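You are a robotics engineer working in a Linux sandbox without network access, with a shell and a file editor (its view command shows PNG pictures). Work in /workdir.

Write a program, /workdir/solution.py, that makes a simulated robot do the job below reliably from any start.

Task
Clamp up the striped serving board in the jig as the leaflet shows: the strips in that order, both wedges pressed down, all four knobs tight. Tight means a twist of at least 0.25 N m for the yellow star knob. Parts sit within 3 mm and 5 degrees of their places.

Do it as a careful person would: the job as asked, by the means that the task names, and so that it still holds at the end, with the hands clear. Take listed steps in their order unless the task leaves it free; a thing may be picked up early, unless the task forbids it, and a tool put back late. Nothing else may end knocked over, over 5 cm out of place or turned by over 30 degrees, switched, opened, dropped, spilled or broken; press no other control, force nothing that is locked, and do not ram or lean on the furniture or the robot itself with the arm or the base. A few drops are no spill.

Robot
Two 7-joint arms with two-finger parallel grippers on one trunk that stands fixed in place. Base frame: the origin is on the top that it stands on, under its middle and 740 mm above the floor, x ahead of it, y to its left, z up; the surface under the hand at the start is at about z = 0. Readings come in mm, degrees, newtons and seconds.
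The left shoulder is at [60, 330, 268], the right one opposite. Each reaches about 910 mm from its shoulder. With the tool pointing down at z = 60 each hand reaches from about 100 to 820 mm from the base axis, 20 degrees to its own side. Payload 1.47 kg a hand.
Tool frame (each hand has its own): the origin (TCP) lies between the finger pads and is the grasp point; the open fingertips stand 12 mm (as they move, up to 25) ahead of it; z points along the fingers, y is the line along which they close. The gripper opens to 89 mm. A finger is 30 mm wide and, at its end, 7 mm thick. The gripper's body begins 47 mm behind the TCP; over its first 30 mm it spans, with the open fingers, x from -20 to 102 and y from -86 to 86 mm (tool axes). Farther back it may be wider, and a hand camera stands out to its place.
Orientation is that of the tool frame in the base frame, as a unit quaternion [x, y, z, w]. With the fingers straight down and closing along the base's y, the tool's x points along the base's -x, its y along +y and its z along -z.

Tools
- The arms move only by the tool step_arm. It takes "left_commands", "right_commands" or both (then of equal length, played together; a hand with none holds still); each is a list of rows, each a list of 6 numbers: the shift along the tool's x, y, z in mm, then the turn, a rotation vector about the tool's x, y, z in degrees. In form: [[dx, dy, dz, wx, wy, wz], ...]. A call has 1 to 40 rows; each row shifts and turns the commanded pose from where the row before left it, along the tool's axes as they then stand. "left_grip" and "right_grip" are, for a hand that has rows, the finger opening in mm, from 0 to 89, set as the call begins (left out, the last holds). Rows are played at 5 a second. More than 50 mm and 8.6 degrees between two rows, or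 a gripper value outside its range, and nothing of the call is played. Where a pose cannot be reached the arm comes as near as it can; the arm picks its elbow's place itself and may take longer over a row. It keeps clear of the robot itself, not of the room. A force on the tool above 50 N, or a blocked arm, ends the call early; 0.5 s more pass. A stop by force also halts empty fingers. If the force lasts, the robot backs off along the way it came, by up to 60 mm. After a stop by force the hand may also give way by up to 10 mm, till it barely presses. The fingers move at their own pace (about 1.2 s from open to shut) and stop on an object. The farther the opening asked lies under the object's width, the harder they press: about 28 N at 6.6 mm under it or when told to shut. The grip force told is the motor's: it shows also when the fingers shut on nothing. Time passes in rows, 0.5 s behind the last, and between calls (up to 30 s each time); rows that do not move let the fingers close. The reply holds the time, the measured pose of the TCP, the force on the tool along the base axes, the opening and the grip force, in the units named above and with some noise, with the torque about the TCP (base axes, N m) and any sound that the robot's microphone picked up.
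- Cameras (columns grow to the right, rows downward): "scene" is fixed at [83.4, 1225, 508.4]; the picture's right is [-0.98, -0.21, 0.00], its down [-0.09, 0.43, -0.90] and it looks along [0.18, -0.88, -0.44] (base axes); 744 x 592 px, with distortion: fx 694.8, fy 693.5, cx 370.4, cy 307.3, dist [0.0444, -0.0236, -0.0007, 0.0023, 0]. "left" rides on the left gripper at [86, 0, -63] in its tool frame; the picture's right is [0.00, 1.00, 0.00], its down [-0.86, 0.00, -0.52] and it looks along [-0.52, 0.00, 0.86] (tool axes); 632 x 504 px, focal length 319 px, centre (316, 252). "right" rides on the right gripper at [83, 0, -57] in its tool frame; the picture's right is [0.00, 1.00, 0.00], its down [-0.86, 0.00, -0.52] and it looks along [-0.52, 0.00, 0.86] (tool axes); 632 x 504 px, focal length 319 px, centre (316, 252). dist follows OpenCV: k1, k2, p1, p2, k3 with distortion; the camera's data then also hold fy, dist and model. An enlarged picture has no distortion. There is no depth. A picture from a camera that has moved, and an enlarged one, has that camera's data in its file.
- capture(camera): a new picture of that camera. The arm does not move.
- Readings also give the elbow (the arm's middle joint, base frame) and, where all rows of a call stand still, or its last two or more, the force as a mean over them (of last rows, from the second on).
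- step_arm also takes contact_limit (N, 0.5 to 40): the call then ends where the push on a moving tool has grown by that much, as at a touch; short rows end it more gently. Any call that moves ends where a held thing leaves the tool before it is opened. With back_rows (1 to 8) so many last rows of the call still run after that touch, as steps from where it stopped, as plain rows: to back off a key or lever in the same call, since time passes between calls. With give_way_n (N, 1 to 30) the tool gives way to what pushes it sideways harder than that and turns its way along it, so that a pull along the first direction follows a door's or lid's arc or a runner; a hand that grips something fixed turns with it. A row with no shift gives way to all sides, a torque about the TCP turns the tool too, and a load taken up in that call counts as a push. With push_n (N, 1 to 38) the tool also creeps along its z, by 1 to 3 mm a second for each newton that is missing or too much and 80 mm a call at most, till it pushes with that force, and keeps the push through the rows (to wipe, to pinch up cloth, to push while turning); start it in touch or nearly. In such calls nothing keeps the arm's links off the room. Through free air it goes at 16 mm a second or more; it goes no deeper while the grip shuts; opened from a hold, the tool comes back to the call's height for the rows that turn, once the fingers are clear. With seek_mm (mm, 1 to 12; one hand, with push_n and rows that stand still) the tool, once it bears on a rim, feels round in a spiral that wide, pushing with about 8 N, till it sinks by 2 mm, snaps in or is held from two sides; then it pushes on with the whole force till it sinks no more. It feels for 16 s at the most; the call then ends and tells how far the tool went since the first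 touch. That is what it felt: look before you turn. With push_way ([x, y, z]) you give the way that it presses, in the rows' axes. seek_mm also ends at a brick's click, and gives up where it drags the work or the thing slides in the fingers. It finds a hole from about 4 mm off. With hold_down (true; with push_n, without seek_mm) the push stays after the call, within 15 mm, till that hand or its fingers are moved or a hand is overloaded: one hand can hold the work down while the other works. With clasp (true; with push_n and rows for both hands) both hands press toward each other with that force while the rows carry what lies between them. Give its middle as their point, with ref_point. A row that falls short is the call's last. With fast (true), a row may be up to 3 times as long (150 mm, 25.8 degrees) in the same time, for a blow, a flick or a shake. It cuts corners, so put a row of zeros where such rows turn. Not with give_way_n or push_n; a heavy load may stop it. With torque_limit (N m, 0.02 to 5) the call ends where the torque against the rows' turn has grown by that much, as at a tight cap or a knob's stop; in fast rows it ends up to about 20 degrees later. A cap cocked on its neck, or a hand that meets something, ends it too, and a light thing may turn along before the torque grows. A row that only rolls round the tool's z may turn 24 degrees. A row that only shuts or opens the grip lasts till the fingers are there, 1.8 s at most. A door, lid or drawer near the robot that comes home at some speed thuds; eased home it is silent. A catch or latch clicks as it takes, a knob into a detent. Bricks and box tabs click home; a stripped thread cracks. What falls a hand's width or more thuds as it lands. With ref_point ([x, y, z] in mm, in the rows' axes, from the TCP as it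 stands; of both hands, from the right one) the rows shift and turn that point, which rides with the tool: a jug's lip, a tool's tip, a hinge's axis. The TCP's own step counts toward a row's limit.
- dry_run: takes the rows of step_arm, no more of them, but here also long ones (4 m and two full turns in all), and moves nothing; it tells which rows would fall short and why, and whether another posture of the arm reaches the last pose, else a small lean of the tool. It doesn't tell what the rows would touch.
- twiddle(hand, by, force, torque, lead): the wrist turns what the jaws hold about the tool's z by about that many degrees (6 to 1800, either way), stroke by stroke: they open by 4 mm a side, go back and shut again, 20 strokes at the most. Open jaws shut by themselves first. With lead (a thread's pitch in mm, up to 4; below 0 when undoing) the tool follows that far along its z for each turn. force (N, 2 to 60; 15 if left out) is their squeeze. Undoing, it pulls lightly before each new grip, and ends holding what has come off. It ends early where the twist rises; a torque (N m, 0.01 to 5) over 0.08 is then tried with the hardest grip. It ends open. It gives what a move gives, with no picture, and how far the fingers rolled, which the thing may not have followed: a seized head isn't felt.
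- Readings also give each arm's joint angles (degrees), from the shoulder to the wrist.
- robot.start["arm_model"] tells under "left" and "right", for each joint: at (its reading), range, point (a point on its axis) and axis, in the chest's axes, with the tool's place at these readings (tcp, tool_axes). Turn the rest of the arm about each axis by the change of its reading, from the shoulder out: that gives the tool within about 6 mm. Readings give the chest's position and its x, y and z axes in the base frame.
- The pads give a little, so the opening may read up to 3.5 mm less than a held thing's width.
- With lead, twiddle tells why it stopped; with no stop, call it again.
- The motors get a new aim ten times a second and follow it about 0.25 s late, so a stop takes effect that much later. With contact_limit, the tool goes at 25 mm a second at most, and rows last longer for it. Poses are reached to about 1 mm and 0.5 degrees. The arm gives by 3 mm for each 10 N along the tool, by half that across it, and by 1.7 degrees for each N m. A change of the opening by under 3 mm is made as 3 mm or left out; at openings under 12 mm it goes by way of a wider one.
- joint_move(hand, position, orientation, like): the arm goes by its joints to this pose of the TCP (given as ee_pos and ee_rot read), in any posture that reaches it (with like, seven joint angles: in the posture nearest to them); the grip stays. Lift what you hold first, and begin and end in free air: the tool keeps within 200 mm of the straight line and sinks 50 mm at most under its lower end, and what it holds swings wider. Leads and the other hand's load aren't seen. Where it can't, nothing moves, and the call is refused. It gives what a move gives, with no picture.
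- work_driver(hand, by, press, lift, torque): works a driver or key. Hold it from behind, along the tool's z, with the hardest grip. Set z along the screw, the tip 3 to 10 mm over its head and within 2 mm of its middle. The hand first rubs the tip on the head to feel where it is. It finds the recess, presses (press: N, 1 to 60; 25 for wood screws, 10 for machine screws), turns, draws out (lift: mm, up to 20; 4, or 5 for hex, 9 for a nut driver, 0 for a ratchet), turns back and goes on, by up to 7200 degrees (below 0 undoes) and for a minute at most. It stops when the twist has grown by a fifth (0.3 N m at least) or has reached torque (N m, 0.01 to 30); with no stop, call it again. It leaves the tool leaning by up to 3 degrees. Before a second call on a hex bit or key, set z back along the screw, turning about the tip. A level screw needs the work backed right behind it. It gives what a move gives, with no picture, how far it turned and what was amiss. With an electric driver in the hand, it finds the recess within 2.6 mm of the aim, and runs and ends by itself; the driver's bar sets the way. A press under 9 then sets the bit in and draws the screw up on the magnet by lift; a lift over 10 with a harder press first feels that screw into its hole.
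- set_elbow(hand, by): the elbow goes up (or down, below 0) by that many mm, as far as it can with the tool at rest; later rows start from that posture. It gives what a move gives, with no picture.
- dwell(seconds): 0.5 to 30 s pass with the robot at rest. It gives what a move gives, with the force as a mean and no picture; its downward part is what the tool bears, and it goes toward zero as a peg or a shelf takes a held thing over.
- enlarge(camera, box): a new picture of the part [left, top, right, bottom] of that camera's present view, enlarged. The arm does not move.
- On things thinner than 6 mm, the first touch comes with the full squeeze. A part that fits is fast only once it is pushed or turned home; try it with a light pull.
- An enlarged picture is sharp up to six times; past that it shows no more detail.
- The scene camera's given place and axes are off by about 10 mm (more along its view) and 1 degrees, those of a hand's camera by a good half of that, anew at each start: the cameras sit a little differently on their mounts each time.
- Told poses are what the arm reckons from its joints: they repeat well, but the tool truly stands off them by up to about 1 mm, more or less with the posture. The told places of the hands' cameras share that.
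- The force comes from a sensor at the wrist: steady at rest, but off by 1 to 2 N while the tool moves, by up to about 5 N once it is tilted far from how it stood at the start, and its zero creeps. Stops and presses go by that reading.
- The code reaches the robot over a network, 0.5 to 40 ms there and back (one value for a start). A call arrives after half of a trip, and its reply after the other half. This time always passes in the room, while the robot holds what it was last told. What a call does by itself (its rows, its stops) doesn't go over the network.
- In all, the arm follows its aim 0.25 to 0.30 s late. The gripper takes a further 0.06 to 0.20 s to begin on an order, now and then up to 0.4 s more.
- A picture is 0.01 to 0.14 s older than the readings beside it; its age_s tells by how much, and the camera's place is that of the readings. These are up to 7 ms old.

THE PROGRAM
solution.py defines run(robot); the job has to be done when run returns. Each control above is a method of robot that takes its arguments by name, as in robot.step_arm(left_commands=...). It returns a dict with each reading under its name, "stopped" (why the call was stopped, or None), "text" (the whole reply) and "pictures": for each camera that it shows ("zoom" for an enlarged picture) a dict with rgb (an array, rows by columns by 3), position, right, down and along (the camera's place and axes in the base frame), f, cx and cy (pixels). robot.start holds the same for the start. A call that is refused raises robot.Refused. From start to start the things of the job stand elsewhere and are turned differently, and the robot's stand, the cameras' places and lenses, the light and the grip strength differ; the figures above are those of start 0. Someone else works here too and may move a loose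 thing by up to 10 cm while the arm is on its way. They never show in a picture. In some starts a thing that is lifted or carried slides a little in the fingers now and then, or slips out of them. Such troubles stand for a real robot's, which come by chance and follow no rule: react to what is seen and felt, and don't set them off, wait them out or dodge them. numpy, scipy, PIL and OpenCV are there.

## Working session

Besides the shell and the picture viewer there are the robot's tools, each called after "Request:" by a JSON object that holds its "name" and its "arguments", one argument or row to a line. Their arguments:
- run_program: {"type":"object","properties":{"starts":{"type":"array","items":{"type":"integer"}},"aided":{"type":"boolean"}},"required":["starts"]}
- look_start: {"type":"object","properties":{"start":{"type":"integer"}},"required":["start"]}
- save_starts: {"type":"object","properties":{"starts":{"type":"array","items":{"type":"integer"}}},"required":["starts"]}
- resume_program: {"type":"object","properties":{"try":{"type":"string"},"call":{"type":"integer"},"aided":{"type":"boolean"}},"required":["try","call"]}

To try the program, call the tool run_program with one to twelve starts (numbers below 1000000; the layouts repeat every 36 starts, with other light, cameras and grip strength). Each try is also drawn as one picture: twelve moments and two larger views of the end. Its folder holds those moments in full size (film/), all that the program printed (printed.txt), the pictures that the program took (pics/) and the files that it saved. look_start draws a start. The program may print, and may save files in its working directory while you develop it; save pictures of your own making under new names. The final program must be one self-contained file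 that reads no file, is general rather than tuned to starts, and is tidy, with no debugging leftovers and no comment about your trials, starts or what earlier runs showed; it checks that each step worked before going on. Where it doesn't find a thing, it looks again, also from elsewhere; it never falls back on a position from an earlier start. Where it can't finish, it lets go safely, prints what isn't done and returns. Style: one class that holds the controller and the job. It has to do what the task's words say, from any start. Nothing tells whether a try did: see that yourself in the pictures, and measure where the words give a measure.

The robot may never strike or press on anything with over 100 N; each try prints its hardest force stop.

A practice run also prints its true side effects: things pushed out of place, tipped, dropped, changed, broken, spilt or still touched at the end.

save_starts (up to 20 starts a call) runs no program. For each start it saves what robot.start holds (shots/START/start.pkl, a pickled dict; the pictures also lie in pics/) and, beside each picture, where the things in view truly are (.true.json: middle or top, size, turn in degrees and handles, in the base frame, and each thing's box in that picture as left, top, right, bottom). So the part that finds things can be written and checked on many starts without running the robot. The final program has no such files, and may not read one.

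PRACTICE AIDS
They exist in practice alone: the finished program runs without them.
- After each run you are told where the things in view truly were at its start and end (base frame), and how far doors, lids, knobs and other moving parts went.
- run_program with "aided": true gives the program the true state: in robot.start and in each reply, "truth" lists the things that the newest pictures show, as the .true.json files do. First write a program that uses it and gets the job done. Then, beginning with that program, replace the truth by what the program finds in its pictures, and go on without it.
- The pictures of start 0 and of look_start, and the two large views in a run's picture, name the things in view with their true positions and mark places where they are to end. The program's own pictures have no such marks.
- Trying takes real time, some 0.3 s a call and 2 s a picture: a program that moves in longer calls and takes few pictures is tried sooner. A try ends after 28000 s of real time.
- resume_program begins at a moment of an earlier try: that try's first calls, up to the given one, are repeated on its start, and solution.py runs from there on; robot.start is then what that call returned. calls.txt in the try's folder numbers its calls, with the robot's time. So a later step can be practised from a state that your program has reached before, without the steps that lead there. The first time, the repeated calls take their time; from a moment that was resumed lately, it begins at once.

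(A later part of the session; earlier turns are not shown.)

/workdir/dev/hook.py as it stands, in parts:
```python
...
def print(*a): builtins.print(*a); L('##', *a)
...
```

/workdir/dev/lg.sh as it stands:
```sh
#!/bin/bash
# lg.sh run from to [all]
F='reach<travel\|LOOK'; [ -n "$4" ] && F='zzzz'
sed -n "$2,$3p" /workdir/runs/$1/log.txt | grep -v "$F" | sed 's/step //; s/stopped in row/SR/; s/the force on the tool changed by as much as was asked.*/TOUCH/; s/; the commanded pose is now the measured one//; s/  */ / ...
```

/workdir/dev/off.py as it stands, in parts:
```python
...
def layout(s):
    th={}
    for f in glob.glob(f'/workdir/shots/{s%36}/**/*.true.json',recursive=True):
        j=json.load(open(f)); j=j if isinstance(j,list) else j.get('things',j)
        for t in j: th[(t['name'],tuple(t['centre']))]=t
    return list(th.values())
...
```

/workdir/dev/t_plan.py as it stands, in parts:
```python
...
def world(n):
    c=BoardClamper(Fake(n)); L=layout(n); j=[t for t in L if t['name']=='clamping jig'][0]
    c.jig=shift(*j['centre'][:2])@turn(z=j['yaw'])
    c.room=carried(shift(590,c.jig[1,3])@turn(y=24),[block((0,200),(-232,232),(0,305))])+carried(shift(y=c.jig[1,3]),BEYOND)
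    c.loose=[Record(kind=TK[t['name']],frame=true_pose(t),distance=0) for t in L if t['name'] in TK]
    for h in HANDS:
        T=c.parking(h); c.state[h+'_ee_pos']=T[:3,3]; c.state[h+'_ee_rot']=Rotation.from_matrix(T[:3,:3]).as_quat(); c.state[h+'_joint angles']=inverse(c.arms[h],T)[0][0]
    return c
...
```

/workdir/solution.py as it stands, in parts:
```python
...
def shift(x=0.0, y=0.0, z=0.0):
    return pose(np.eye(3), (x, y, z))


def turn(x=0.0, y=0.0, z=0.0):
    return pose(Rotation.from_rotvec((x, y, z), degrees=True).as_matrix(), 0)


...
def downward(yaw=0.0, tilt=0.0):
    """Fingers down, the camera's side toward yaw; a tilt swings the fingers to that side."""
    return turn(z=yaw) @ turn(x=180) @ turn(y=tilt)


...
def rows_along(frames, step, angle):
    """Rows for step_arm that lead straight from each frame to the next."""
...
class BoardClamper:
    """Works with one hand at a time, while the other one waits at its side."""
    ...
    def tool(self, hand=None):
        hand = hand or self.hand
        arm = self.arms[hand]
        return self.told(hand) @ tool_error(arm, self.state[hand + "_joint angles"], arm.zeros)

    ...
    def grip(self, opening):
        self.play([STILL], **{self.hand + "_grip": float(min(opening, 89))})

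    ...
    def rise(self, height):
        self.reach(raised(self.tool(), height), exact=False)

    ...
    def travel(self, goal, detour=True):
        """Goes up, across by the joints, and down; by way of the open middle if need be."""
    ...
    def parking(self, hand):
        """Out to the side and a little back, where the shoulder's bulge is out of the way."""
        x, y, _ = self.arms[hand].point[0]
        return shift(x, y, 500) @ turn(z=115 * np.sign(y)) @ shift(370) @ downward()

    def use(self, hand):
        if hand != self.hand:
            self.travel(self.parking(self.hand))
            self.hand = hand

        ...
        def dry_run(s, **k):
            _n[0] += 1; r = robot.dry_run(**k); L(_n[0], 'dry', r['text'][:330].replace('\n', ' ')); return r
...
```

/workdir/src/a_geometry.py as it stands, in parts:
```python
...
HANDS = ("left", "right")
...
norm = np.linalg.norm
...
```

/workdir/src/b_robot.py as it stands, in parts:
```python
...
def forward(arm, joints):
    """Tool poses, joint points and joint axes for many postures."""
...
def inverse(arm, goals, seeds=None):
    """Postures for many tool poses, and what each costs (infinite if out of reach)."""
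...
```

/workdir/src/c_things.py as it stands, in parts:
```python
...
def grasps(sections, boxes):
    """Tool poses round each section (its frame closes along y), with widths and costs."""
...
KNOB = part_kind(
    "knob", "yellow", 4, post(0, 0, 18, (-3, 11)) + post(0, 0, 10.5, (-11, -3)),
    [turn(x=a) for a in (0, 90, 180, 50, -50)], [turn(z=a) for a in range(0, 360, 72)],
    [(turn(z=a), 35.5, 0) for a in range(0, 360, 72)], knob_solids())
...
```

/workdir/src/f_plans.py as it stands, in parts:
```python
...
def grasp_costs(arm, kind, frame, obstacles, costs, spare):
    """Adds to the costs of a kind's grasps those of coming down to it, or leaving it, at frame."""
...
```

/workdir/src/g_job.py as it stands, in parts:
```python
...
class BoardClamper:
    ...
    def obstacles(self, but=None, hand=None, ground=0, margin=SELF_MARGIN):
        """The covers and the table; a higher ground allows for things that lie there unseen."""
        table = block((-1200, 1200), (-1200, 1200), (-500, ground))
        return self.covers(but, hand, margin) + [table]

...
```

View /tmp/a.jpg

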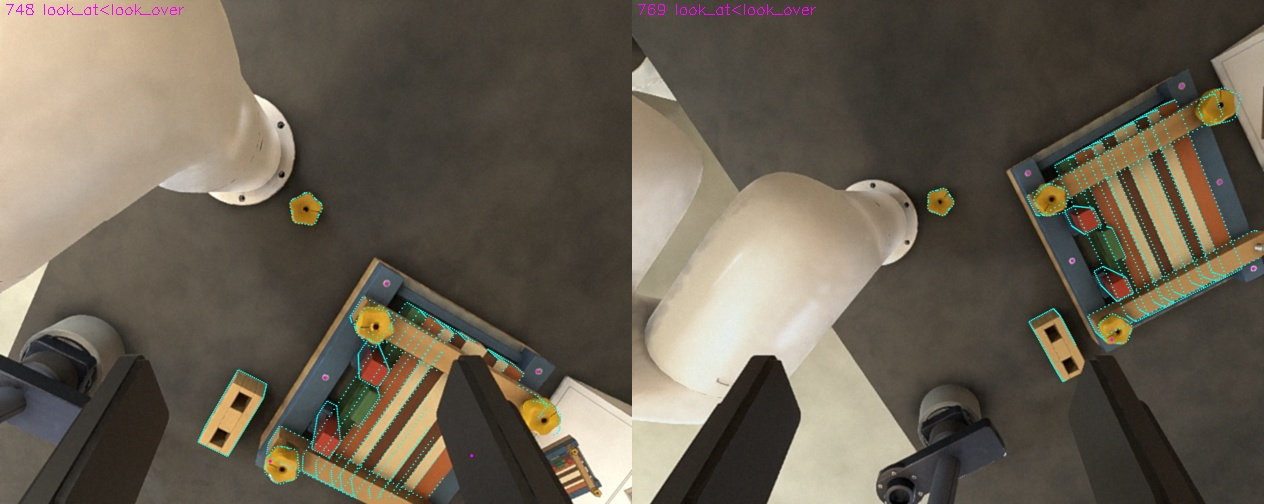

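```bash
cd /workdir; grep -n "fall short\|would meet" runs/024_start3/log.txt | head -3 | cut -c1-700; cat > /tmp/t1.py <<'E'
import sys
sys.argv=['x']
exec(open('/workdir/dev/t_plan.py').read().split("if __name__")[0])
c=world(3)
print(c.arms['left'].range)
part=[p for p in c.loose if p.kind is KNOB and p.frame[1,3]>300][0]
c.loose=[part]
for hand in HANDS:
  for margin in (20,16,12,8,4):
    costs=grasp_costs(c.arms[hand],KNOB,part.frame,c.obstacles(part,hand,margin=margin),KNOB.grasps.cost,7)
    ok=np.flatnonzero(np.isfinite(costs))
    print(hand,margin,len(ok))
    for k in ok[np.argsort(costs[ok])][:6]:
        T=part.frame@KNOB.grasps.frame[k]; q=inverse(c.arms[hand],T)[0][0]
        print('   %.1f'%costs[k],T[:3,3],'z',T[:3,2],'x',T[:3,0],q.round())
E
python3 /tmp/t1.py
```

```text
973:739 1369/2149 l step reach<travel<take<fetch 10  p [171.0, 315.3, 106.9] F [0.3, 0.6, -0.2] T0.05 o 52.1 q [ -8 -39   1 171   7  77  10]  left hand out of reach, approached as far as the arm can: row 9 (row 9: the arm would meet the robot's body; short by 21.0 mm and 0.0 degrees)
974:740 1370/2150 l step reach<travel<take<fetch 2  p [171.1, 315.4, 106.9] F [0.3, 0.6, -0.2] T0.05 o 52.1 q [ -8 -39   1 171   7  77  10]  left hand out of reach, approached as far as the arm can: row 1 (row 1: the arm would meet the robot's body; short by 22.0 mm and 0.0 degrees)
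975:741 1371/2150 l step reach<travel<take<fetch 2  p [171.1, 315.4, 106.9] F [0.4, 0.7, -0.2] T0.05 o 52.1 q [ -8 -39   1 171   7  77  10]  left hand out of reach, approached as far as the arm can: row 1 (row 1: the arm would meet the robot's body; short by 22.0 mm and 0.0 degrees)
[[-175.  175.]
 [-116.  118.]
 [-175.  175.]
 [  -3.  181.]
 [-175.  175.]
 [ -95.  178.]
 [-175.  175.]]
left 20 0
left 16 3
   2.5 [170.34 314.18  30.31] z [-0.46 -0.19 -0.87] x [ 0.8   0.32 -0.5 ] [ -5. -20.  -0. 176.  10.  54.   8.]
   2.9 [172.19 314.93  33.78] z [-0.46 -0.19 -0.87] x [ 0.8   0.32 -0.5 ] [ -6. -21.  -0. 175.  10.  55.   8.]
   3.4 [174.05 315.68  37.24] z [-0.46 -0.19 -0.87] x [ 0.8   0.32 -0.5 ] [ -6. -21.  -0. 175.   9.  56.   9.]
left 12 5
   2.4 [170.34 314.18  30.31] z [-0.46 -0.19 -0.87] x [ 0.8   0.32 -0.5 ] [ -5. -20.  -0. 176.  10.  54.   8.]
   2.9 [172.19 314.93  33.78] z [-0.46 -0.19 -0.87] x [ 0.8   0.32 -0.5 ] [ -6. -21.  -0. 175.  10.  55.   8.]
   3.3 [174.05 315.68  37.24] z [-0.46 -0.19 -0.87] x [ 0.8   0.32 -0.5 ] [ -6. -21.  -0. 175.   9.  56.   9.]
   4.7 [161.3  291.45  29.6 ] z [-0.05  0.71 -0.71] x [-0.05  0.71  0.71] [ 54.  -6.   4. 170. -22.  59. 171.]
   5.0 [161.49 288.63  32.42] z [-0.05  0.71 -0.71] x [-0.05  0.71  0.71] [ 55.  -7.   5. 170. -21.  60. 171.]
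left 8 5
   2.3 [170.34 314.18  30.31] z [-0.46 -0.19 -0.87] x [ 0.8   0.32 -0.5 ] [ -5. -20.  -0. 176.  10.  54.   8.]
   2.8 [172.19 314.93  33.78] z [-0.46 -0.19 -0.87] x [ 0.8   0.32 -0.5 ] [ -6. -21.  -0. 175.  10.  55.   8.]
   3.3 [174.05 315.68  37.24] z [-0.46 -0.19 -0.87] x [ 0.8   0.32 -0.5 ] [ -6. -21.  -0. 175.   9.  56.   9.]
   4.2 [161.3  291.45  29.6 ] z [-0.05  0.71 -0.71] x [-0.05  0.71  0.71] [ 54.  -6.   4. 170. -22.  59. 171.]
   4.6 [161.49 288.63  32.42] z [-0.05  0.71 -0.71] x [-0.05  0.71  0.71] [ 55.  -7.   5. 170. -21.  60. 171.]
left 4 5
   2.3 [170.34 314.18  30.31] z [-0.46 -0.19 -0.87] x [ 0.8   0.32 -0.5 ] [ -5. -20.  -0. 176.  10.  54.   8.]
   2.7 [172.19 314.93  33.78] z [-0.46 -0.19 -0.87] x [ 0.8   0.32 -0.5 ] [ -6. -21.  -0. 175.  10.  55.   8.]
   3.2 [174.05 315.68  37.24] z [-0.46 -0.19 -0.87] x [ 0.8   0.32 -0.5 ] [ -6. -21.  -0. 175.   9.  56.   9.]
   4.2 [161.3  291.45  29.6 ] z [-0.05  0.71 -0.71] x [-0.05  0.71  0.71] [ 54.  -6.   4. 170. -22.  59. 171.]
   4.5 [161.49 288.63  32.42] z [-0.05  0.71 -0.71] x [-0.05  0.71  0.71] [ 55.  -7.   5. 170. -21.  60. 171.]
right 20 0
right 16 0
right 12 0
right 8 0
right 4 0
```

```bash
cd /workdir; cat > /tmp/t2.py <<'E'
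import sys,re
sys.argv=['x']
exec(open('/workdir/dev/t_plan.py').read().split("if __name__")[0])
c=world(3)
rows=[]
for f in glob.glob('/workdir/runs/0[12]*/log.txt'):
    for l in open(f):
        m=re.match(r'\d+ \S+ ([lr]) .* p \[(.*?)\] F .* q \[(.*?)\](.*)',l)
        if m:
            q=np.array(m[3].split(),float); rows.append((m[1],q,eval(m[2]),"robot's body" in m[4],f[14:25],m[4][:200]))
print(len(rows))
out=[]
for h,q,p,b,f,t in rows:
    arm=c.arms['left' if h=='l' else 'right']
    P=forward(arm,q)[1][0]
    out.append((norm(P[4]-P[0]),norm(P[5]-P[0]),norm(P[6]-P[0]),h,q,p,b,f))
print(c.arms['left'].point)
seen=set()
for o in sorted(out,key=lambda o:-o[4][3]):
    key=tuple(o[4]//3)
    if key in seen: continue
    seen.add(key); print('%.0f %.0f %.0f'%o[:3],*o[3:])
    if len(seen)>25: break
print('--- body stops')
seen=set()
for o in out:
    key=tuple(o[4]//5)
    if o[6] and key not in seen: seen.add(key); print('%.0f %.0f %.0f'%o[:3],*o[3:])
E
python3 /tmp/t2.py
```

```text
14571
[[ 59.77 330.12 268.  ]
 [ 59.77 330.12 268.  ]
 [-14.3  241.79 537.4 ]
 [ 25.29 269.71 557.5 ]
 [304.11 477.62 606.1 ]
 [304.11 477.62 606.1 ]
 [363.99 524.55 509.2 ]]
160 160 159 l [ 61. -68.   1. 176.  -3.  81. -27.] (137.7, 220.2, 139.1) False 023_start21
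160 160 199 l [ -44.  -41.    0.  176.   16.   60. -144.] (205.1, 404.3, 80.8) False 024_start20
160 160 167 l [100. -63.   2. 176.   0.  77. -18.] (41.5, 190.3, 130.6) False 023_start16
160 160 194 l [ 10. -49.   0. 176.   2.  62.   9.] (219.7, 294.2, 95.5) False 019_start7/
160 160 172 l [ 30. -60.   1. 176.   1.  74.   0.] (183.2, 255.2, 121.6) False 023_start34
160 160 203 r [ 88. -24.   6. 176.   4.  57.  -1.] (52.4, -231.7, 37.5) False 023_start6/
160 160 203 r [ 87. -24.   6. 176.   4.  57.   0.] (52.4, -231.7, 37.5) False 023_start6/
160 160 191 r [ 86. -50.   1. 176.   0.  64.  -3.] (68.6, -167.3, 100.7) False 024_start13
165 165 202 l [ 30. -46.   0. 175.   0.  60.   1.] (205.9, 240.4, 95.9) False 023_start21
165 165 166 l [ 51. -64.   0. 175.  -1.  79.  -8.] (150.2, 226.6, 137.8) False 024_start21
165 165 202 l [ 30. -45.   0. 175.   0.  60.   0.] (207.9, 240.9, 95.4) False 024_start21
165 165 205 l [ 88. -28.   3. 175. -31.  61. 148.] (156.0, 194.3, 71.0) False 024_start3/
165 165 212 l [ 87. -23.   4. 175. -33.  57. 151.] (156.3, 194.4, 56.0) False 024_start3/
165 165 196 l [ 86. -50.   0. 175.   4.  63.  24.] (55.6, 161.3, 104.2) False 024_start3/
165 165 193 l [ 82. -44.   6. 175.  -6.  65. 150.] (104.9, 188.7, 91.7) False 019_start7/
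165 165 215 l [ 57. -24.   1. 175.   0.  52.  -2.] (132.9, 217.7, 38.1) False 019_start7/
165 165 202 l [-41. -46.   0. 175.  -2.  60.  -9.] (182.6, 449.2, 95.3) False 019_start7/
165 165 251 r [ 52. -55.   8. 175. -47.  21.  68.] (260.0, -53.3, 236.3) False 023_start3/
165 165 205 l [ 89. -28.   2. 175. -31.  61. 148.] (155.5, 194.4, 71.4) False 023_start3/
165 165 191 r [ 88. -31.   5. 175.   3.  66.  -1.] (51.7, -232.5, 61.8) False 023_start6/
170 170 223 l [  4. -44.   5. 174.   4.  50. 149.] (279.9, 295.6, 109.5) False 023_start0/
170 170 224 l [  8. -43.   0. 174.   0.  49.   7.] (280.2, 297.1, 106.6) False 023_start0/
170 170 224 l [  6. -44.   3. 174.   3.  49.   6.] (278.7, 296.9, 106.0) False 023_start0/
170 170 224 l [  6. -43.   3. 174.   2.  49.   5.] (280.3, 296.0, 107.1) False 023_start0/
170 170 223 l [  5. -44.   3. 174.   3.  50.   6.] (279.3, 296.2, 107.2) False 023_start0/
170 170 224 l [  5. -44.   3. 174.   3.  49.   5.] (280.2, 296.6, 107.2) False 023_start0/
--- body stops
186 186 186 l [ -8. -39.   1. 171.   7.  77.  10.] (171.0, 315.3, 106.9) True 024_start3/
288 288 217 l [ 10. -61.  40. 151.  -4. 107. 117.] (162.0, 290.8, 274.0) True 024_start3/
293 293 221 l [ 11. -60.  39. 150.  -5. 108. 119.] (161.3, 290.3, 278.8) True 024_start3/
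392 392 500 l [  79.   20.    6.  129.  -34.    0. -150.] (53.4, -237.7, 82.8) True 023_start6/
```

```bash
cd /workdir; cat > /tmp/probe.py <<'E'

import re
def run(robot):
    c=BoardClamper(robot)
    for c.hand in HANDS: c.rise(max(380 - c.tool()[2, 3], 1))
    for c.hand in HANDS[::-1]: c.travel(c.parking(c.hand))
    c.hand='left'; o=c.arms['left'].point[0]
    c.travel(shift(o[0]+260,o[1],250)@downward(0,-30))
    first=True
    for op in (0,45,85):
        c.grip(op)
        for off,tilt in ((0,-30),(33,-30),(0,-45),(55,-40)):
            out=[]
            for z in (25,45,70,100,130,160):
                a=shift(o[0]+240,o[1],z)@downward(off,tilt); b=shift(o[0]+50,o[1],z)@downward(off,tilt)
                rows=rows_along([c.tool(),a],400,90)+rows_along([a,b],10.01,90)
                t=robot.dry_run(left_commands=rows)['text']
                if first: print(t); first=False
                m=re.findall(r"row (\d+): ([^;]*); short by ([\d.]+)",t)
                out.append('%d:%s'%(z,'%.0f%s'%(240-10*(int(m[0][0])-len(rows)+19)+float(m[0][2]),'' if 'body' in m[0][1] else '*') if m else '-'))
            print(op,off,tilt,*out)
E
cat src/[a-z]_*.py /tmp/probe.py > solution.py; W=200 dev/lg.sh 024_start34 370 424
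```

```text
276 483/523 l feel<lay_strip 6 {'contact': 5} p [441.1,355.9,86.1] F [-0.2,0.0,0.1] T-0.02 o 0.0 q [ -1 -2 -2 146 0 36 -7] 
277 487/526 l feel<lay_strip 17 {'contact': 5} p [440.6,356.0,55.6] F [-0.2,-0.2,0.3] T-0.01 o 0.0 q [ -1 2 -2 146 0 30 -7] 
 feel -0.4
278 491/532 l feel<lay_strip 15 {'contact': 7} p [439.4,332.9,55.7] F [-0.4,1.8,0.2] T0.00 o 0.0 q [ 0 2 0 147 0 30 -3] SR 15 (left hand): TOUCH
 feel 3.0
279 492/533 l reach<lay_strip 2 p [439.9,337.9,55.6] F [-0.7,0.0,0.3] T-0.01 o 0.0 q [ 0 2 0 147 0 30 -4] 
280 493/534 l reach<rise<lay_strip 3 p [439.8,337.5,115.6] F [-0.6,0.3,0.2] T-0.01 o 0.0 q [ 0 -6 0 144 0 42 -3] 
281 495/536 l join swing<travel<look_at<check 0 p [396.7,312.3,219.8] F [-1.0,0.5,0.6] T-0.03 o 0.0 q [ 3 -41 0 160 -1 41 4] 
282 497/538 l grip<look_at<check<lay_strip 1 {'left_grip': 89.0} p [396.9,312.0,219.8] F [-0.6,0.1,0.3] T-0.02 o 88.8 q [ 3 -41 0 160 -1 41 4] 
 track_jig (True,array([-0. ,0.3,0. ]))
 fit check narrow maple strip 0.94 0.99 [-0.9 0.2 -0. 0. 0. 0. ]
==== Laying strip 7 (6,) call 283
 plan ('cherry strip',array([390.1,150.2,12.5]),'left',inf,'direct',array([ 0. ,0. ,18.9,180. ,0. ,0. ]))
284 499/540 l join swing<travel<look_at<inspect 0 p [349.5,148.0,181.7] F [-0.4,0.1,0.6] T-0.03 o 88.8 q [ 33 -33 3 160 -16 38 49] 
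 inspect knob(173,263,11) knob(178,422,11) knob(148,500,11) oak (342,-225,9) oak (385,-106,9) STND(209,124,15) wedg(124,75,7) wedg(53,130,7) knob(162,-34,11) pres(395,-5,11) cher(390,150,12)
## Laying strip 7: no cherry strip can be taken.
286 501/545 l grip<recover 1 {'left_grip': 89.0} p [349.8,148.2,181.9] F [-0.5,0.2,0.7] T-0.02 o 88.8 q [ 33 -33 3 160 -16 38 48] 
287 502/546 l recover 2 p [349.0,148.8,212.3] F [-0.7,-0.2,0.2] T0.00 o 88.8 q [ 34 -36 3 157 -14 44 46] 
288 504/547 l join swing<travel<look_at<look_over 0 p [313.1,147.6,300.3] F [-0.8,0.1,0.3] T-0.01 o 88.8 q [ 40 -46 3 148 -12 64 47] 
## Laying strip 7: no cherry strip can be taken.
290 506/551 l grip<recover 1 {'left_grip': 89.0} p [313.2,147.7,299.9] F [-0.7,0.1,0.2] T0.00 o 88.8 q [ 40 -46 3 148 -12 64 47] 
291 507/552 l recover 2 p [312.9,147.3,330.4] F [-0.8,-0.1,0.1] T-0.01 o 88.8 q [ 40 -46 3 143 -11 68 46] 
292 508/553 l join swing<travel<look_at<look_over 0 p [276.8,146.2,299.8] F [-0.4,-0.3,0.3] T-0.01 o 88.8 q [ 48 -51 2 150 -13 69 53] 
## Laying strip 7: no cherry strip can be taken.
294 510/556 l grip<recover 1 {'left_grip': 89.0} p [276.8,146.1,299.8] F [-0.8,0.1,0.2] T-0.02 o 88.8 q [ 48 -51 2 150 -13 69 53] 
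295 511/557 l recover 2 p [276.9,146.0,329.8] F [-0.9,-0.4,0.3] T0.00 o 88.8 q [ 47 -51 3 145 -13 73 52] 
296 512/558 l join swing<travel<look_at<look_over 0 p [240.6,144.7,300.2] F [-1.2,0.1,0.4] T-0.02 o 88.8 q [ 53 -56 4 151 -13 74 59] 
## Laying strip 7: no cherry strip can be taken.
298 514/562 l grip<recover 1 {'left_grip': 89.0} p [240.6,144.7,300.1] F [-1.1,0.0,0.5] T0.00 o 88.8 q [ 53 -56 4 151 -13 74 59] 
299 515/562 l recover 2 p [240.7,144.7,330.3] F [-0.6,0.1,0.6] T-0.01 o 88.8 q [ 53 -55 4 146 -12 78 58] 
300 516/564 l join swing<travel<look_at<look_over 0 p [204.1,143.8,300.5] F [-0.8,0.0,0.2] T-0.01 o 88.8 q [ 63 -59 4 152 -14 79 67] 
## Laying strip 7: no cherry strip can be taken.
302 518/568 l grip<recover 1 {'left_grip': 89.0} p [204.4,143.8,300.7] F [-0.3,0.0,0.4] T-0.01 o 88.8 q [ 63 -59 4 152 -14 79 67] 
303 520/569 l recover 2 p [204.0,143.5,330.4] F [-0.5,-0.3,0.2] T0.00 o 88.8 q [ 62 -58 5 146 -13 83 66] 
304 521/570 l join swing<travel<look_at<look_over 0 p [167.6,142.5,300.3] F [-1.0,0.1,0.3] T-0.01 o 88.8 q [ 73 -61 5 152 -14 84 77] 
## Laying strip 7: no cherry strip can be taken.
306 522/573 l grip<recover 1 {'left_grip': 89.0} p [167.9,142.0,300.2] F [-0.8,0.1,0.3] T0.00 o 88.8 q [ 73 -61 5 152 -14 84 77] 
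307 524/574 l recover 2 p [167.8,142.3,330.2] F [-0.8,0.0,0.3] T-0.02 o 88.8 q [ 72 -59 5 146 -14 88 75] 
308 525/575 l join swing<travel<look_at<look_over 0 p [131.3,141.0,300.2] F [-0.7,0.1,0.3] T-0.01 o 88.8 q [ 84 -61 5 151 -15 88 87] 
## Laying strip 7: no cherry strip can be taken.
## Not done: laying strip 7; laying the pressure bar; setting a wedge; setting a wedge; pressing a wedge; pressing a wedge; laying an oak bar; laying an oak bar; starting a knob; running a knob down; 
==== Standing back () call 309
310 528/580 l join swing<travel<finish 0 p [269.4,226.5,367.3] F [-0.3,0.0,0.5] T-0.02 o 88.8 q [ 32 -48 5 134 -10 93 64] 
311 530/582 l join swing<travel<finish 0 p [319.7,420.3,423.0] F [-0.9,-0.1,0.6] T-0.03 o 88.8 q [-15 -36 2 117 -7 98 43] 
312 532/584 l join swing<travel<finish 0 p [187.7,625.3,468.4] F [-0.7,0.1,0.3] T-0.01 o 88.8 q [-62 -23 0 99 -4 103 22] 
313 534/585 l join swing<travel<finish 0 p [-96.9,665.8,499.9] F [-1.0,0.0,0.3] T-0.02 o 88.8 q [-110 -11 -3 82 0 108 0] 
END 585.2
```

Request:
{"name": "run_program", "arguments": {
  "starts": [3],
  "aided": true
}}

```text
start 3: the program ran to its end; ended at 29 s after 86 calls; force stops 0; side effects: none; picture: runs/025_start3/film.png
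truly, at the start (base frame, mm): clamping jig middle [387.0, 150.0, 40.0], turned -90.0 degrees; cherry strip middle [345.0, 452.0, 13.0], turned 3.0 degrees; narrow maple strip middle [398.0, -32.0, 13.0], turned 5.0 degrees; walnut strip middle [342.0, 350.0, 13.0], turned 2.0 degrees; wide maple strip middle [446.0, 524.0, 13.0], turned 8.0 degrees; walnut strip middle [371.0, 600.0, 13.0], turned 177.0 degrees; narrow maple strip middle [273.0, 389.0, 13.0], turned 178.0 degrees; cherry strip middle [400.0, -91.0, 13.0], turned 5.0 degrees; pressure bar middle [356.0, -159.0, 22.0], turned -6.0 degrees; wedge middle [184.0, 214.0, 7.0], turned -54.0 degrees; oak clamping bar middle [432.0, -217.0, 9.0], turned -87.0 degrees; wedge middle [115.0, -160.0, 7.0], turned -139.0 degrees; oak clamping bar middle [316.0, -318.0, 9.0], turned -79.0 degrees; yellow star knob middle [160.0, 310.0, 11.0], turned 22.0 degrees; yellow star knob middle [56.0, 154.0, 11.0], turned 51.0 degrees; yellow star knob middle [157.0, 119.0, 11.0], turned -130.0 degrees
truly, at the end (base frame, mm): clamping jig middle [387.0, 150.0, 40.0], turned -90.0 degrees; cherry strip middle [345.0, 452.0, 13.0], turned 3.0 degrees; narrow maple strip middle [398.0, -32.0, 13.0], turned 5.0 degrees; walnut strip middle [342.0, 350.0, 13.0], turned 2.0 degrees; wide maple strip middle [446.0, 524.0, 13.0], turned 8.0 degrees; walnut strip middle [371.0, 600.0, 13.0], turned 177.0 degrees; narrow maple strip middle [273.0, 389.0, 13.0], turned 178.0 degrees; cherry strip middle [400.0, -91.0, 13.0], turned 5.0 degrees; pressure bar middle [356.0, -159.0, 22.0], turned -6.0 degrees; wedge middle [184.0, 214.0, 7.0], turned -54.0 degrees; oak clamping bar middle [432.0, -217.0, 9.0], turned -87.0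 degrees; wedge middle [115.0, -160.0, 7.0], turned -139.0 degrees; oak clamping bar middle [316.0, -318.0, 9.0], turned -79.0 degrees; yellow star knob middle [160.0, 310.0, 11.0], turned 22.0 degrees; yellow star knob middle [157.0, 119.0, 11.0], turned -130.0 degrees; yellow star knob middle [141.0, -17.0, 11.0], turned 35.0 degrees
left hand would fall short: row 16, 17, 18, 19, 20 (row 16: the arm would meet the robot's body; short by 8.0 mm and 0.0 degrees; no clear posture reaches the last pose from here)
0 0 -30 25:98 45:109 70:110 100:111 130:100 160:100
0 33 -30 25:98 45:108 70:108 100:109 130:96 160:96
0 0 -45 25:98 45:114 70:114 100:110 130:102 160:103
0 55 -40 25:100 45:104 70:104 100:103 130:91 160:92
45 0 -30 25:94 45:106 70:106 100:106 130:96 160:96
45 33 -30 25:109 45:120 70:121 100:121 130:110 160:110
45 0 -45 25:95 45:109 70:109 100:105 130:99 160:99
45 55 -40 25:115 45:124 70:124 100:121 130:112 160:112
85 0 -30 25:84 45:91 70:91 100:81 130:81 160:81
85 33 -30 25:114 45:122 70:122 100:113 130:112 160:112
85 0 -45 25:84 45:91 70:91 100:81 130:81 160:81
85 55 -40 25:130 45:136 70:136 100:128 130:125 160:125
```

```bash
cd /workdir; cat > /tmp/probe.py <<'E'

import re
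def run(robot):
    c=BoardClamper(robot)
    for c.hand in HANDS: c.rise(max(380 - c.tool()[2, 3], 1))
    for c.hand in HANDS[::-1]: c.travel(c.parking(c.hand))
    for hand in HANDS:
        c.use(hand); o=c.arms[hand].point[0]; c.grip(0)
        for d in (-120,-90,-60,-30,0,30,60,90,120):
            F=shift(o[0],o[1])@turn(z=d)
            try: c.travel(F@shift(240,0,330)@downward(0,-30))
            except RuntimeError as e: print(hand,d,e); continue
            out=[]
            for z in (20,30,45,70,100,115,130):
                a=F@shift(240,0,z)@downward(0,-30); b=F@shift(50,0,z)@downward(0,-30)
                rows=rows_along([c.tool(),a],400,90)+rows_along([a,b],10.01,90)
                t=robot.dry_run(**{hand+'_commands':rows})['text']
                m=re.findall(r"row (\d+): ([^;]*); short by ([\d.]+)",t)
                out.append('%d:%s'%(z,'%.0f%s'%(240-10*(int(m[0][0])-len(rows)+19)+float(m[0][2]),'' if 'body' in m[0][1] else '*') if m else '-'))
            print(hand,d,*out)
E
cat src/[a-z]_*.py /tmp/probe.py > solution.py; python3 dev/sv.py runs/024_start34 /tmp/a.jpg 2 1 285 289;  python3 - <<'E'
exec(open('/workdir/dev/off.py').read())
for t in layout(34): print(t['name'],t['centre'],t['yaw'])
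E
```

```text
clamping jig [437.0, 297.0, 40.0] 177.0
cherry strip [306.0, 558.0, 13.0] -2.0
narrow maple strip [370.0, 40.0, 13.0] 0.0
walnut strip [391.0, 460.0, 13.0] -1.0
wide maple strip [334.0, 613.0, 13.0] 4.0
walnut strip [489.0, 667.0, 13.0] 178.0
narrow maple strip [374.0, 498.0, 13.0] 1.0
cherry strip [385.0, 94.0, 13.0] -7.0
pressure bar [394.0, -5.0, 22.0] -6.0
wedge [128.0, 76.0, 7.0] -97.0
oak clamping bar [385.0, -106.0, 9.0] -88.0
wedge [53.0, 132.0, 7.0] 69.0
oak clamping bar [342.0, -223.0, 9.0] 111.0
yellow star knob [178.0, 422.0, 11.0] 149.0
yellow star knob [148.0, 500.0, 11.0] -90.0
yellow star knob [174.0, 263.0, 11.0] 150.0
```

Request:
{"name": "run_program", "arguments": {
  "starts": [16],
  "aided": true
}}

```text
start 16: the program ran to its end; ended at 64 s after 151 calls; force stops 0; side effects: none; picture: runs/026_start16/film.png
truly, at the start (base frame, mm): clamping jig middle [387.0, 50.0, 40.0], turned -90.0 degrees; cherry strip middle [371.0, 322.0, 13.0], turned 6.0 degrees; narrow maple strip middle [485.0, -156.0, 13.0], turned 0.0 degrees; walnut strip middle [372.0, 258.0, 13.0], turned 0.0 degrees; wide maple strip middle [434.0, 434.0, 13.0], turned 0.0 degrees; walnut strip middle [524.0, 541.0, 13.0], turned 169.0 degrees; narrow maple strip middle [214.0, 228.0, 13.0], turned 86.0 degrees; cherry strip middle [346.0, -206.0, 13.0], turned 1.0 degrees; pressure bar middle [328.0, -265.0, 22.0], turned -174.0 degrees; wedge middle [598.0, -225.0, 30.0], turned 96.0 degrees; oak clamping bar middle [395.0, -331.0, 9.0], turned -89.0 degrees; wedge middle [169.0, -180.0, 7.0], turned 20.0 degrees; oak clamping bar middle [408.0, -428.0, 9.0], turned -95.0 degrees; yellow star knob middle [60.0, 204.0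, 11.0], turned 34.0 degrees; yellow star knob middle [153.0, 80.0, 11.0], turned 123.0 degrees; yellow star knob middle [207.0, 20.0, 11.0], turned -174.0 degrees
truly, at the end (base frame, mm): clamping jig middle [387.0, 50.0, 40.0], turned -90.0 degrees; cherry strip middle [371.0, 322.0, 13.0], turned 6.0 degrees; narrow maple strip middle [485.0, -156.0, 13.0], turned 0.0 degrees; walnut strip middle [372.0, 258.0, 13.0], turned 0.0 degrees; wide maple strip middle [434.0, 434.0, 13.0], turned 0.0 degrees; walnut strip middle [524.0, 541.0, 13.0], turned 169.0 degrees; narrow maple strip middle [214.0, 228.0, 13.0], turned 86.0 degrees; cherry strip middle [346.0, -206.0, 13.0], turned 1.0 degrees; pressure bar middle [328.0, -265.0, 22.0], turned -174.0 degrees; wedge middle [598.0, -225.0, 30.0], turned 96.0 degrees; oak clamping bar middle [395.0, -331.0, 9.0], turned -89.0 degrees; wedge middle [169.0, -180.0, 7.0], turned 20.0 degrees; oak clamping bar middle [408.0, -428.0, 9.0], turned -95.0 degrees; yellow star knob middle [60.0, 204.0, 11.0], turned 34.0 degrees; yellow star knob middle [153.0, 80.0, 11.0], turned 123.0 degrees; yellow star knob middle [207.0, 20.0, 11.0], turned -174.0 degrees
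left -120 the arm fell short
left -90 20:261 30:251 45:91 70:93 100:93 115:91 130:91
left -60 20:85 30:91 45:100 70:101 100:101 115:90 130:90
left -30 20:91 30:96 45:105 70:108 100:108 115:95 130:95
left 0 20:94 30:99 45:108 70:110 100:110 115:99 130:99
left 30 20:95 30:100 45:110 70:110 100:110 115:101 130:101
left 60 20:86 30:93 45:101 70:102 100:102 115:98 130:98
left 90 20:76* 30:81* 45:90 70:91 100:91 115:90 130:91
left 120 20:86 30:93 45:101 70:102 100:102 115:90 130:90
right -120 20:88 30:94 45:103 70:104 100:104 115:91 130:91
right -90 20:76* 30:82 45:91 70:92 100:92 115:91 130:91
right -60 20:85 30:90 45:100 70:101 100:101 115:96 130:96
right -30 20:92 30:98 45:106 70:108 100:108 115:100 130:100
right 0 20:95 30:100 45:109 70:110 100:110 115:99 130:99
right 30 20:92 30:98 45:106 70:109 100:109 115:96 130:96
right 60 20:86 30:91 45:100 70:101 100:101 115:90 130:90
right 90 20:258 30:248 45:93 70:94 100:93 115:92 130:91
right 120 the arm fell short
```

View /tmp/a.jpg

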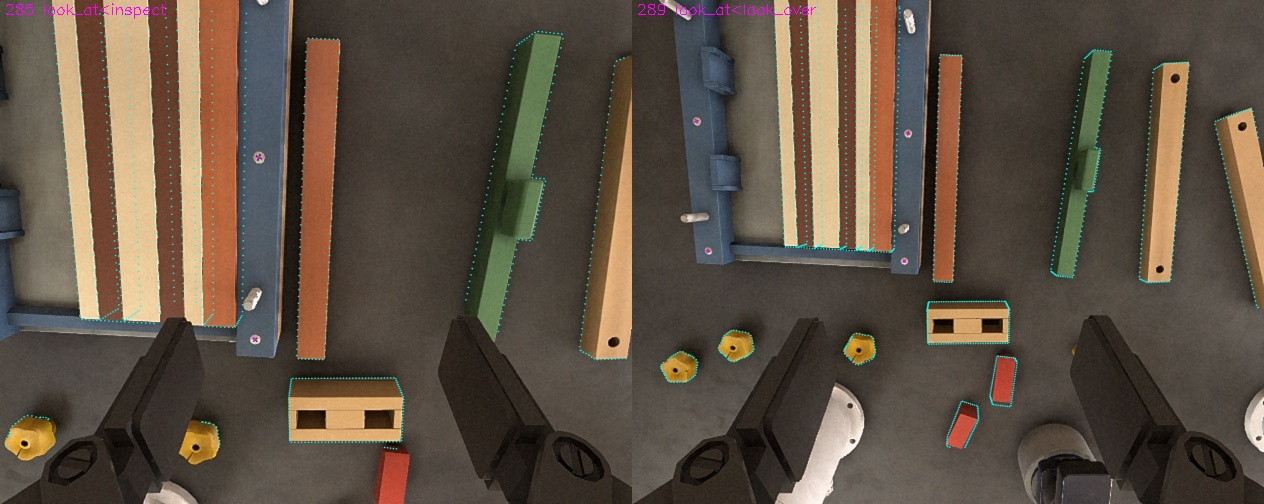

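```bash
cd /workdir; grep -n 'survey\|inspect\|##\|====\|track_jig' runs/024_start13/log.txt | grep -v '<' | grep -v 'track_jig (True, array(\[ *-\?0\.[0-9 ]*, *-\?0\.[0-9 ]*, *-\?0\.' | cut -c1-330 | head -70; python3 - <<'E'
exec(open('/workdir/dev/off.py').read())
for t in layout(13): print(t['name'],t['centre'],t['yaw'])
E
```

```text
1:==== Finding the jig and the parts () call 0
77:   survey ('cher(369,160,13) waln(132,76,12) waln(375,284,13) STND(209,-275,15) narr(379,91,13) wide(250,346,13) knob(187,-82,11) knob(193,25,11) knob(197,146,11) knob(395,222,11) narr(405,-334,12) wedg(77,-94,7) cher(299,-399,13) oak (312,-461,9) wedg(70,-176,7) oak (370,-533,9) pres(515,-623,12)', [], array([ 848.4, -155. ,
78:==== Laying strip 1 (0,) call 73
82:76 LOOK look_at inspect
83:   inspect waln(132,76,12) waln(375,283,13) STND(209,-275,15) narr(379,91,13) wide(250,346,13) knob(187,-82,11) knob(193,25,11) knob(197,146,11) knob(395,222,11) narr(405,-334,12) wedg(77,-94,7) cher(299,-399,13) oak (312,-461,9) wedg(70,-176,7) oak (370,-533,9) pres(515,-623,12) cher(370,160,13)
119:==== Laying strip 2 (1,) call 101
122:103 LOOK look_at inspect
123:   inspect waln(132,76,12) waln(375,283,13) STND(209,-275,15) wide(250,346,13) knob(187,-82,11) knob(194,25,11) knob(197,146,11) knob(395,222,11) narr(405,-334,12) wedg(77,-94,7) cher(299,-399,13) oak (312,-461,9) wedg(70,-176,7) oak (370,-533,9) pres(515,-623,12) narr(379,91,12)
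160:==== Laying strip 3 (2,) call 129
164:132 LOOK look_at inspect
165:   inspect waln(375,283,13) STND(209,-275,15) wide(250,346,13) knob(189,-83,11) knob(194,25,11) knob(198,146,11) knob(395,222,11) narr(405,-334,12) wedg(77,-94,7) cher(299,-399,13) oak (312,-461,9) wedg(73,-175,7) oak (370,-533,9) pres(515,-623,12) waln(133,77,13)
214:==== Laying strip 4 (3,) call 167
223:175 LOOK look_at inspect
224:   inspect waln(375,283,13) STND(209,-275,15) knob(189,-83,11) knob(194,25,11) knob(198,146,11) knob(395,222,11) narr(405,-334,12) wedg(77,-94,7) cher(299,-399,13) oak (312,-461,9) wedg(73,-175,7) oak (370,-533,9) pres(515,-623,12) wide(250,346,12)
241:   track_jig (False, array([ 0.,  0., -0.]))
244:   track_jig (True, array([ 1.5,  0.5, -0.1]))
277:==== Laying strip 5 (4,) call 213
281:216 LOOK look_at inspect
282:   inspect STND(209,-275,15) knob(189,-83,11) knob(194,25,11) knob(198,146,11) knob(395,222,11) narr(405,-334,12) wedg(77,-94,7) cher(299,-399,13) oak (312,-461,9) wedg(73,-175,7) oak (370,-533,9) pres(515,-623,12) waln(375,282,12)
318:==== Laying strip 6 (5,) call 241
329:251 LOOK look_at inspect
330:   inspect STND(209,-275,15) knob(189,-83,11) knob(194,25,11) knob(198,146,11) knob(395,222,11) wedg(77,-94,7) cher(299,-399,13) oak (312,-461,9) wedg(73,-175,7) oak (370,-533,9) pres(515,-623,12) narr(405,-335,12)
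346:   track_jig (True, array([-1.3, -0.4, -0.2]))
366:==== Laying strip 7 (6,) call 276
370:279 LOOK look_at inspect
371:   inspect STND(210,-275,15) knob(189,-83,11) knob(194,25,11) knob(198,146,11) knob(395,222,11) wedg(77,-94,7) oak (314,-459,9) wedg(73,-175,7) oak (370,-533,9) pres(515,-623,12) cher(301,-399,13)
420:==== Laying the pressure bar () call 314
424:317 LOOK look_at inspect
426:319 LOOK look_at inspect
427:   inspect STND(210,-275,15) knob(189,-83,11) knob(194,25,11) knob(198,146,11) knob(395,222,11) wedg(77,-94,7) oak (314,-459,9) wedg(73,-175,7) oak (370,-533,9) pres(515,-623,12)
444:   track_jig (False, array([0., 0., 0.]))
463:==== Setting a wedge (-50,) call 344
475:355 LOOK look_at inspect
477:357 LOOK look_at inspect
478:   inspect STND(210,-275,15) knob(188,-82,11) knob(194,25,11) knob(198,146,11) knob(395,222,11) oak (314,-459,9) wedg(73,-175,7) oak (370,-533,9) wedg(76,-94,7)
507:   track_jig (False, array([0., 0., 0.]))
512:==== Setting a wedge (50,) call 381
524:392 LOOK look_at inspect
526:394 LOOK look_at inspect
527:   inspect STND(210,-275,15) knob(188,-82,11) knob(194,25,11) knob(198,146,11) knob(395,222,11) oak (314,-459,9) oak (370,-533,9) wedg(73,-175,7)
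548:   track_jig (True, array([-1.3, -0.3, -0.1]))
558:   track_jig (False, array([0., 0., 0.]))
563:==== Pressing a wedge (-50,) call 420
570:==== Pressing a wedge (50,) call 425
578:==== Laying an oak bar (-96,) call 431
584:436 LOOK look_at inspect
585:   inspect STND(210,-275,15) knob(188,-82,11) knob(194,25,11) knob(198,146,11) knob(395,222,11) oak (314,-459,9) oak (370,-534,9)
660:   track_jig (True, array([-3.5,  3.8, -0.2]))
662:==== Laying an oak bar (96,) call 493
666:496 LOOK look_at inspect
667:   inspect STND(210,-275,15) knob(188,-82,11) knob(194,25,11) knob(198,146,11) knob(395,222,11) oak (313,-459,9)
684:   track_jig (False, array([ 0., -0., -0.]))
699:==== Starting a knob ((-96, -108),) call 518
702:520 LOOK look_at inspect
704:522 LOOK look_at inspect
705:   inspect STND(210,-275,15) knob(188,-82,11) knob(198,146,11) knob(395,222,11) knob(194,26,11)
722:   track_jig (False, array([0., 0., 0.]))
734:==== Running a knob down ((-96, -108), 1400) call 543
756:==== Starting a knob ((-96, 108),) call 564
760:567 LOOK look_at inspect
762:569 LOOK look_at inspect
763:   inspect STND(210,-275,15) knob(188,-82,11) knob(198,146,11)
766:571 LOOK look_at inspect
768:573 LOOK look_at inspect
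769:   inspect STND(210,-275,15) knob(188,-82,11) knob(198,146,11)
793:==== Running a knob down ((-96, 108),) call 590
797:   track_jig (False, array([-0.,  0., -0.]))
801:   track_jig (True, array([ 1. ,  0.5, -0.2]))
841:==== Running a knob down ((-96, -108),) call 634
844:   track_jig (False, array([ 0.,  0., -0.]))
clamping jig [412.0, -157.0, 40.0] 176.0
cherry strip [370.0, 160.0, 13.0] 0.0
narrow maple strip [405.0, -334.0, 13.0] -5.0
walnut strip [133.0, 77.0, 13.0] -89.0
wide maple strip [251.0, 347.0, 13.0] 9.0
walnut strip [376.0, 283.0, 13.0] -3.0
narrow maple strip [378.0, 91.0, 13.0] -171.0
cherry strip [300.0, -398.0, 13.0] -1.0
pressure bar [515.0, -623.0, 22.0] 4.0
wedge [77.0, -94.0, 7.0] 55.0
oak clamping bar [313.0, -458.0, 9.0] -83.0
wedge [73.0, -175.0, 7.0] -77.0
oak clamping bar [370.0, -533.0, 9.0] -93.0
yellow star knob [395.0, 222.0, 11.0] 14.0
yellow star knob [198.0, 146.0, 11.0] -57.0
yellow star knob [194.0, 25.0, 11.0] 74.0
```

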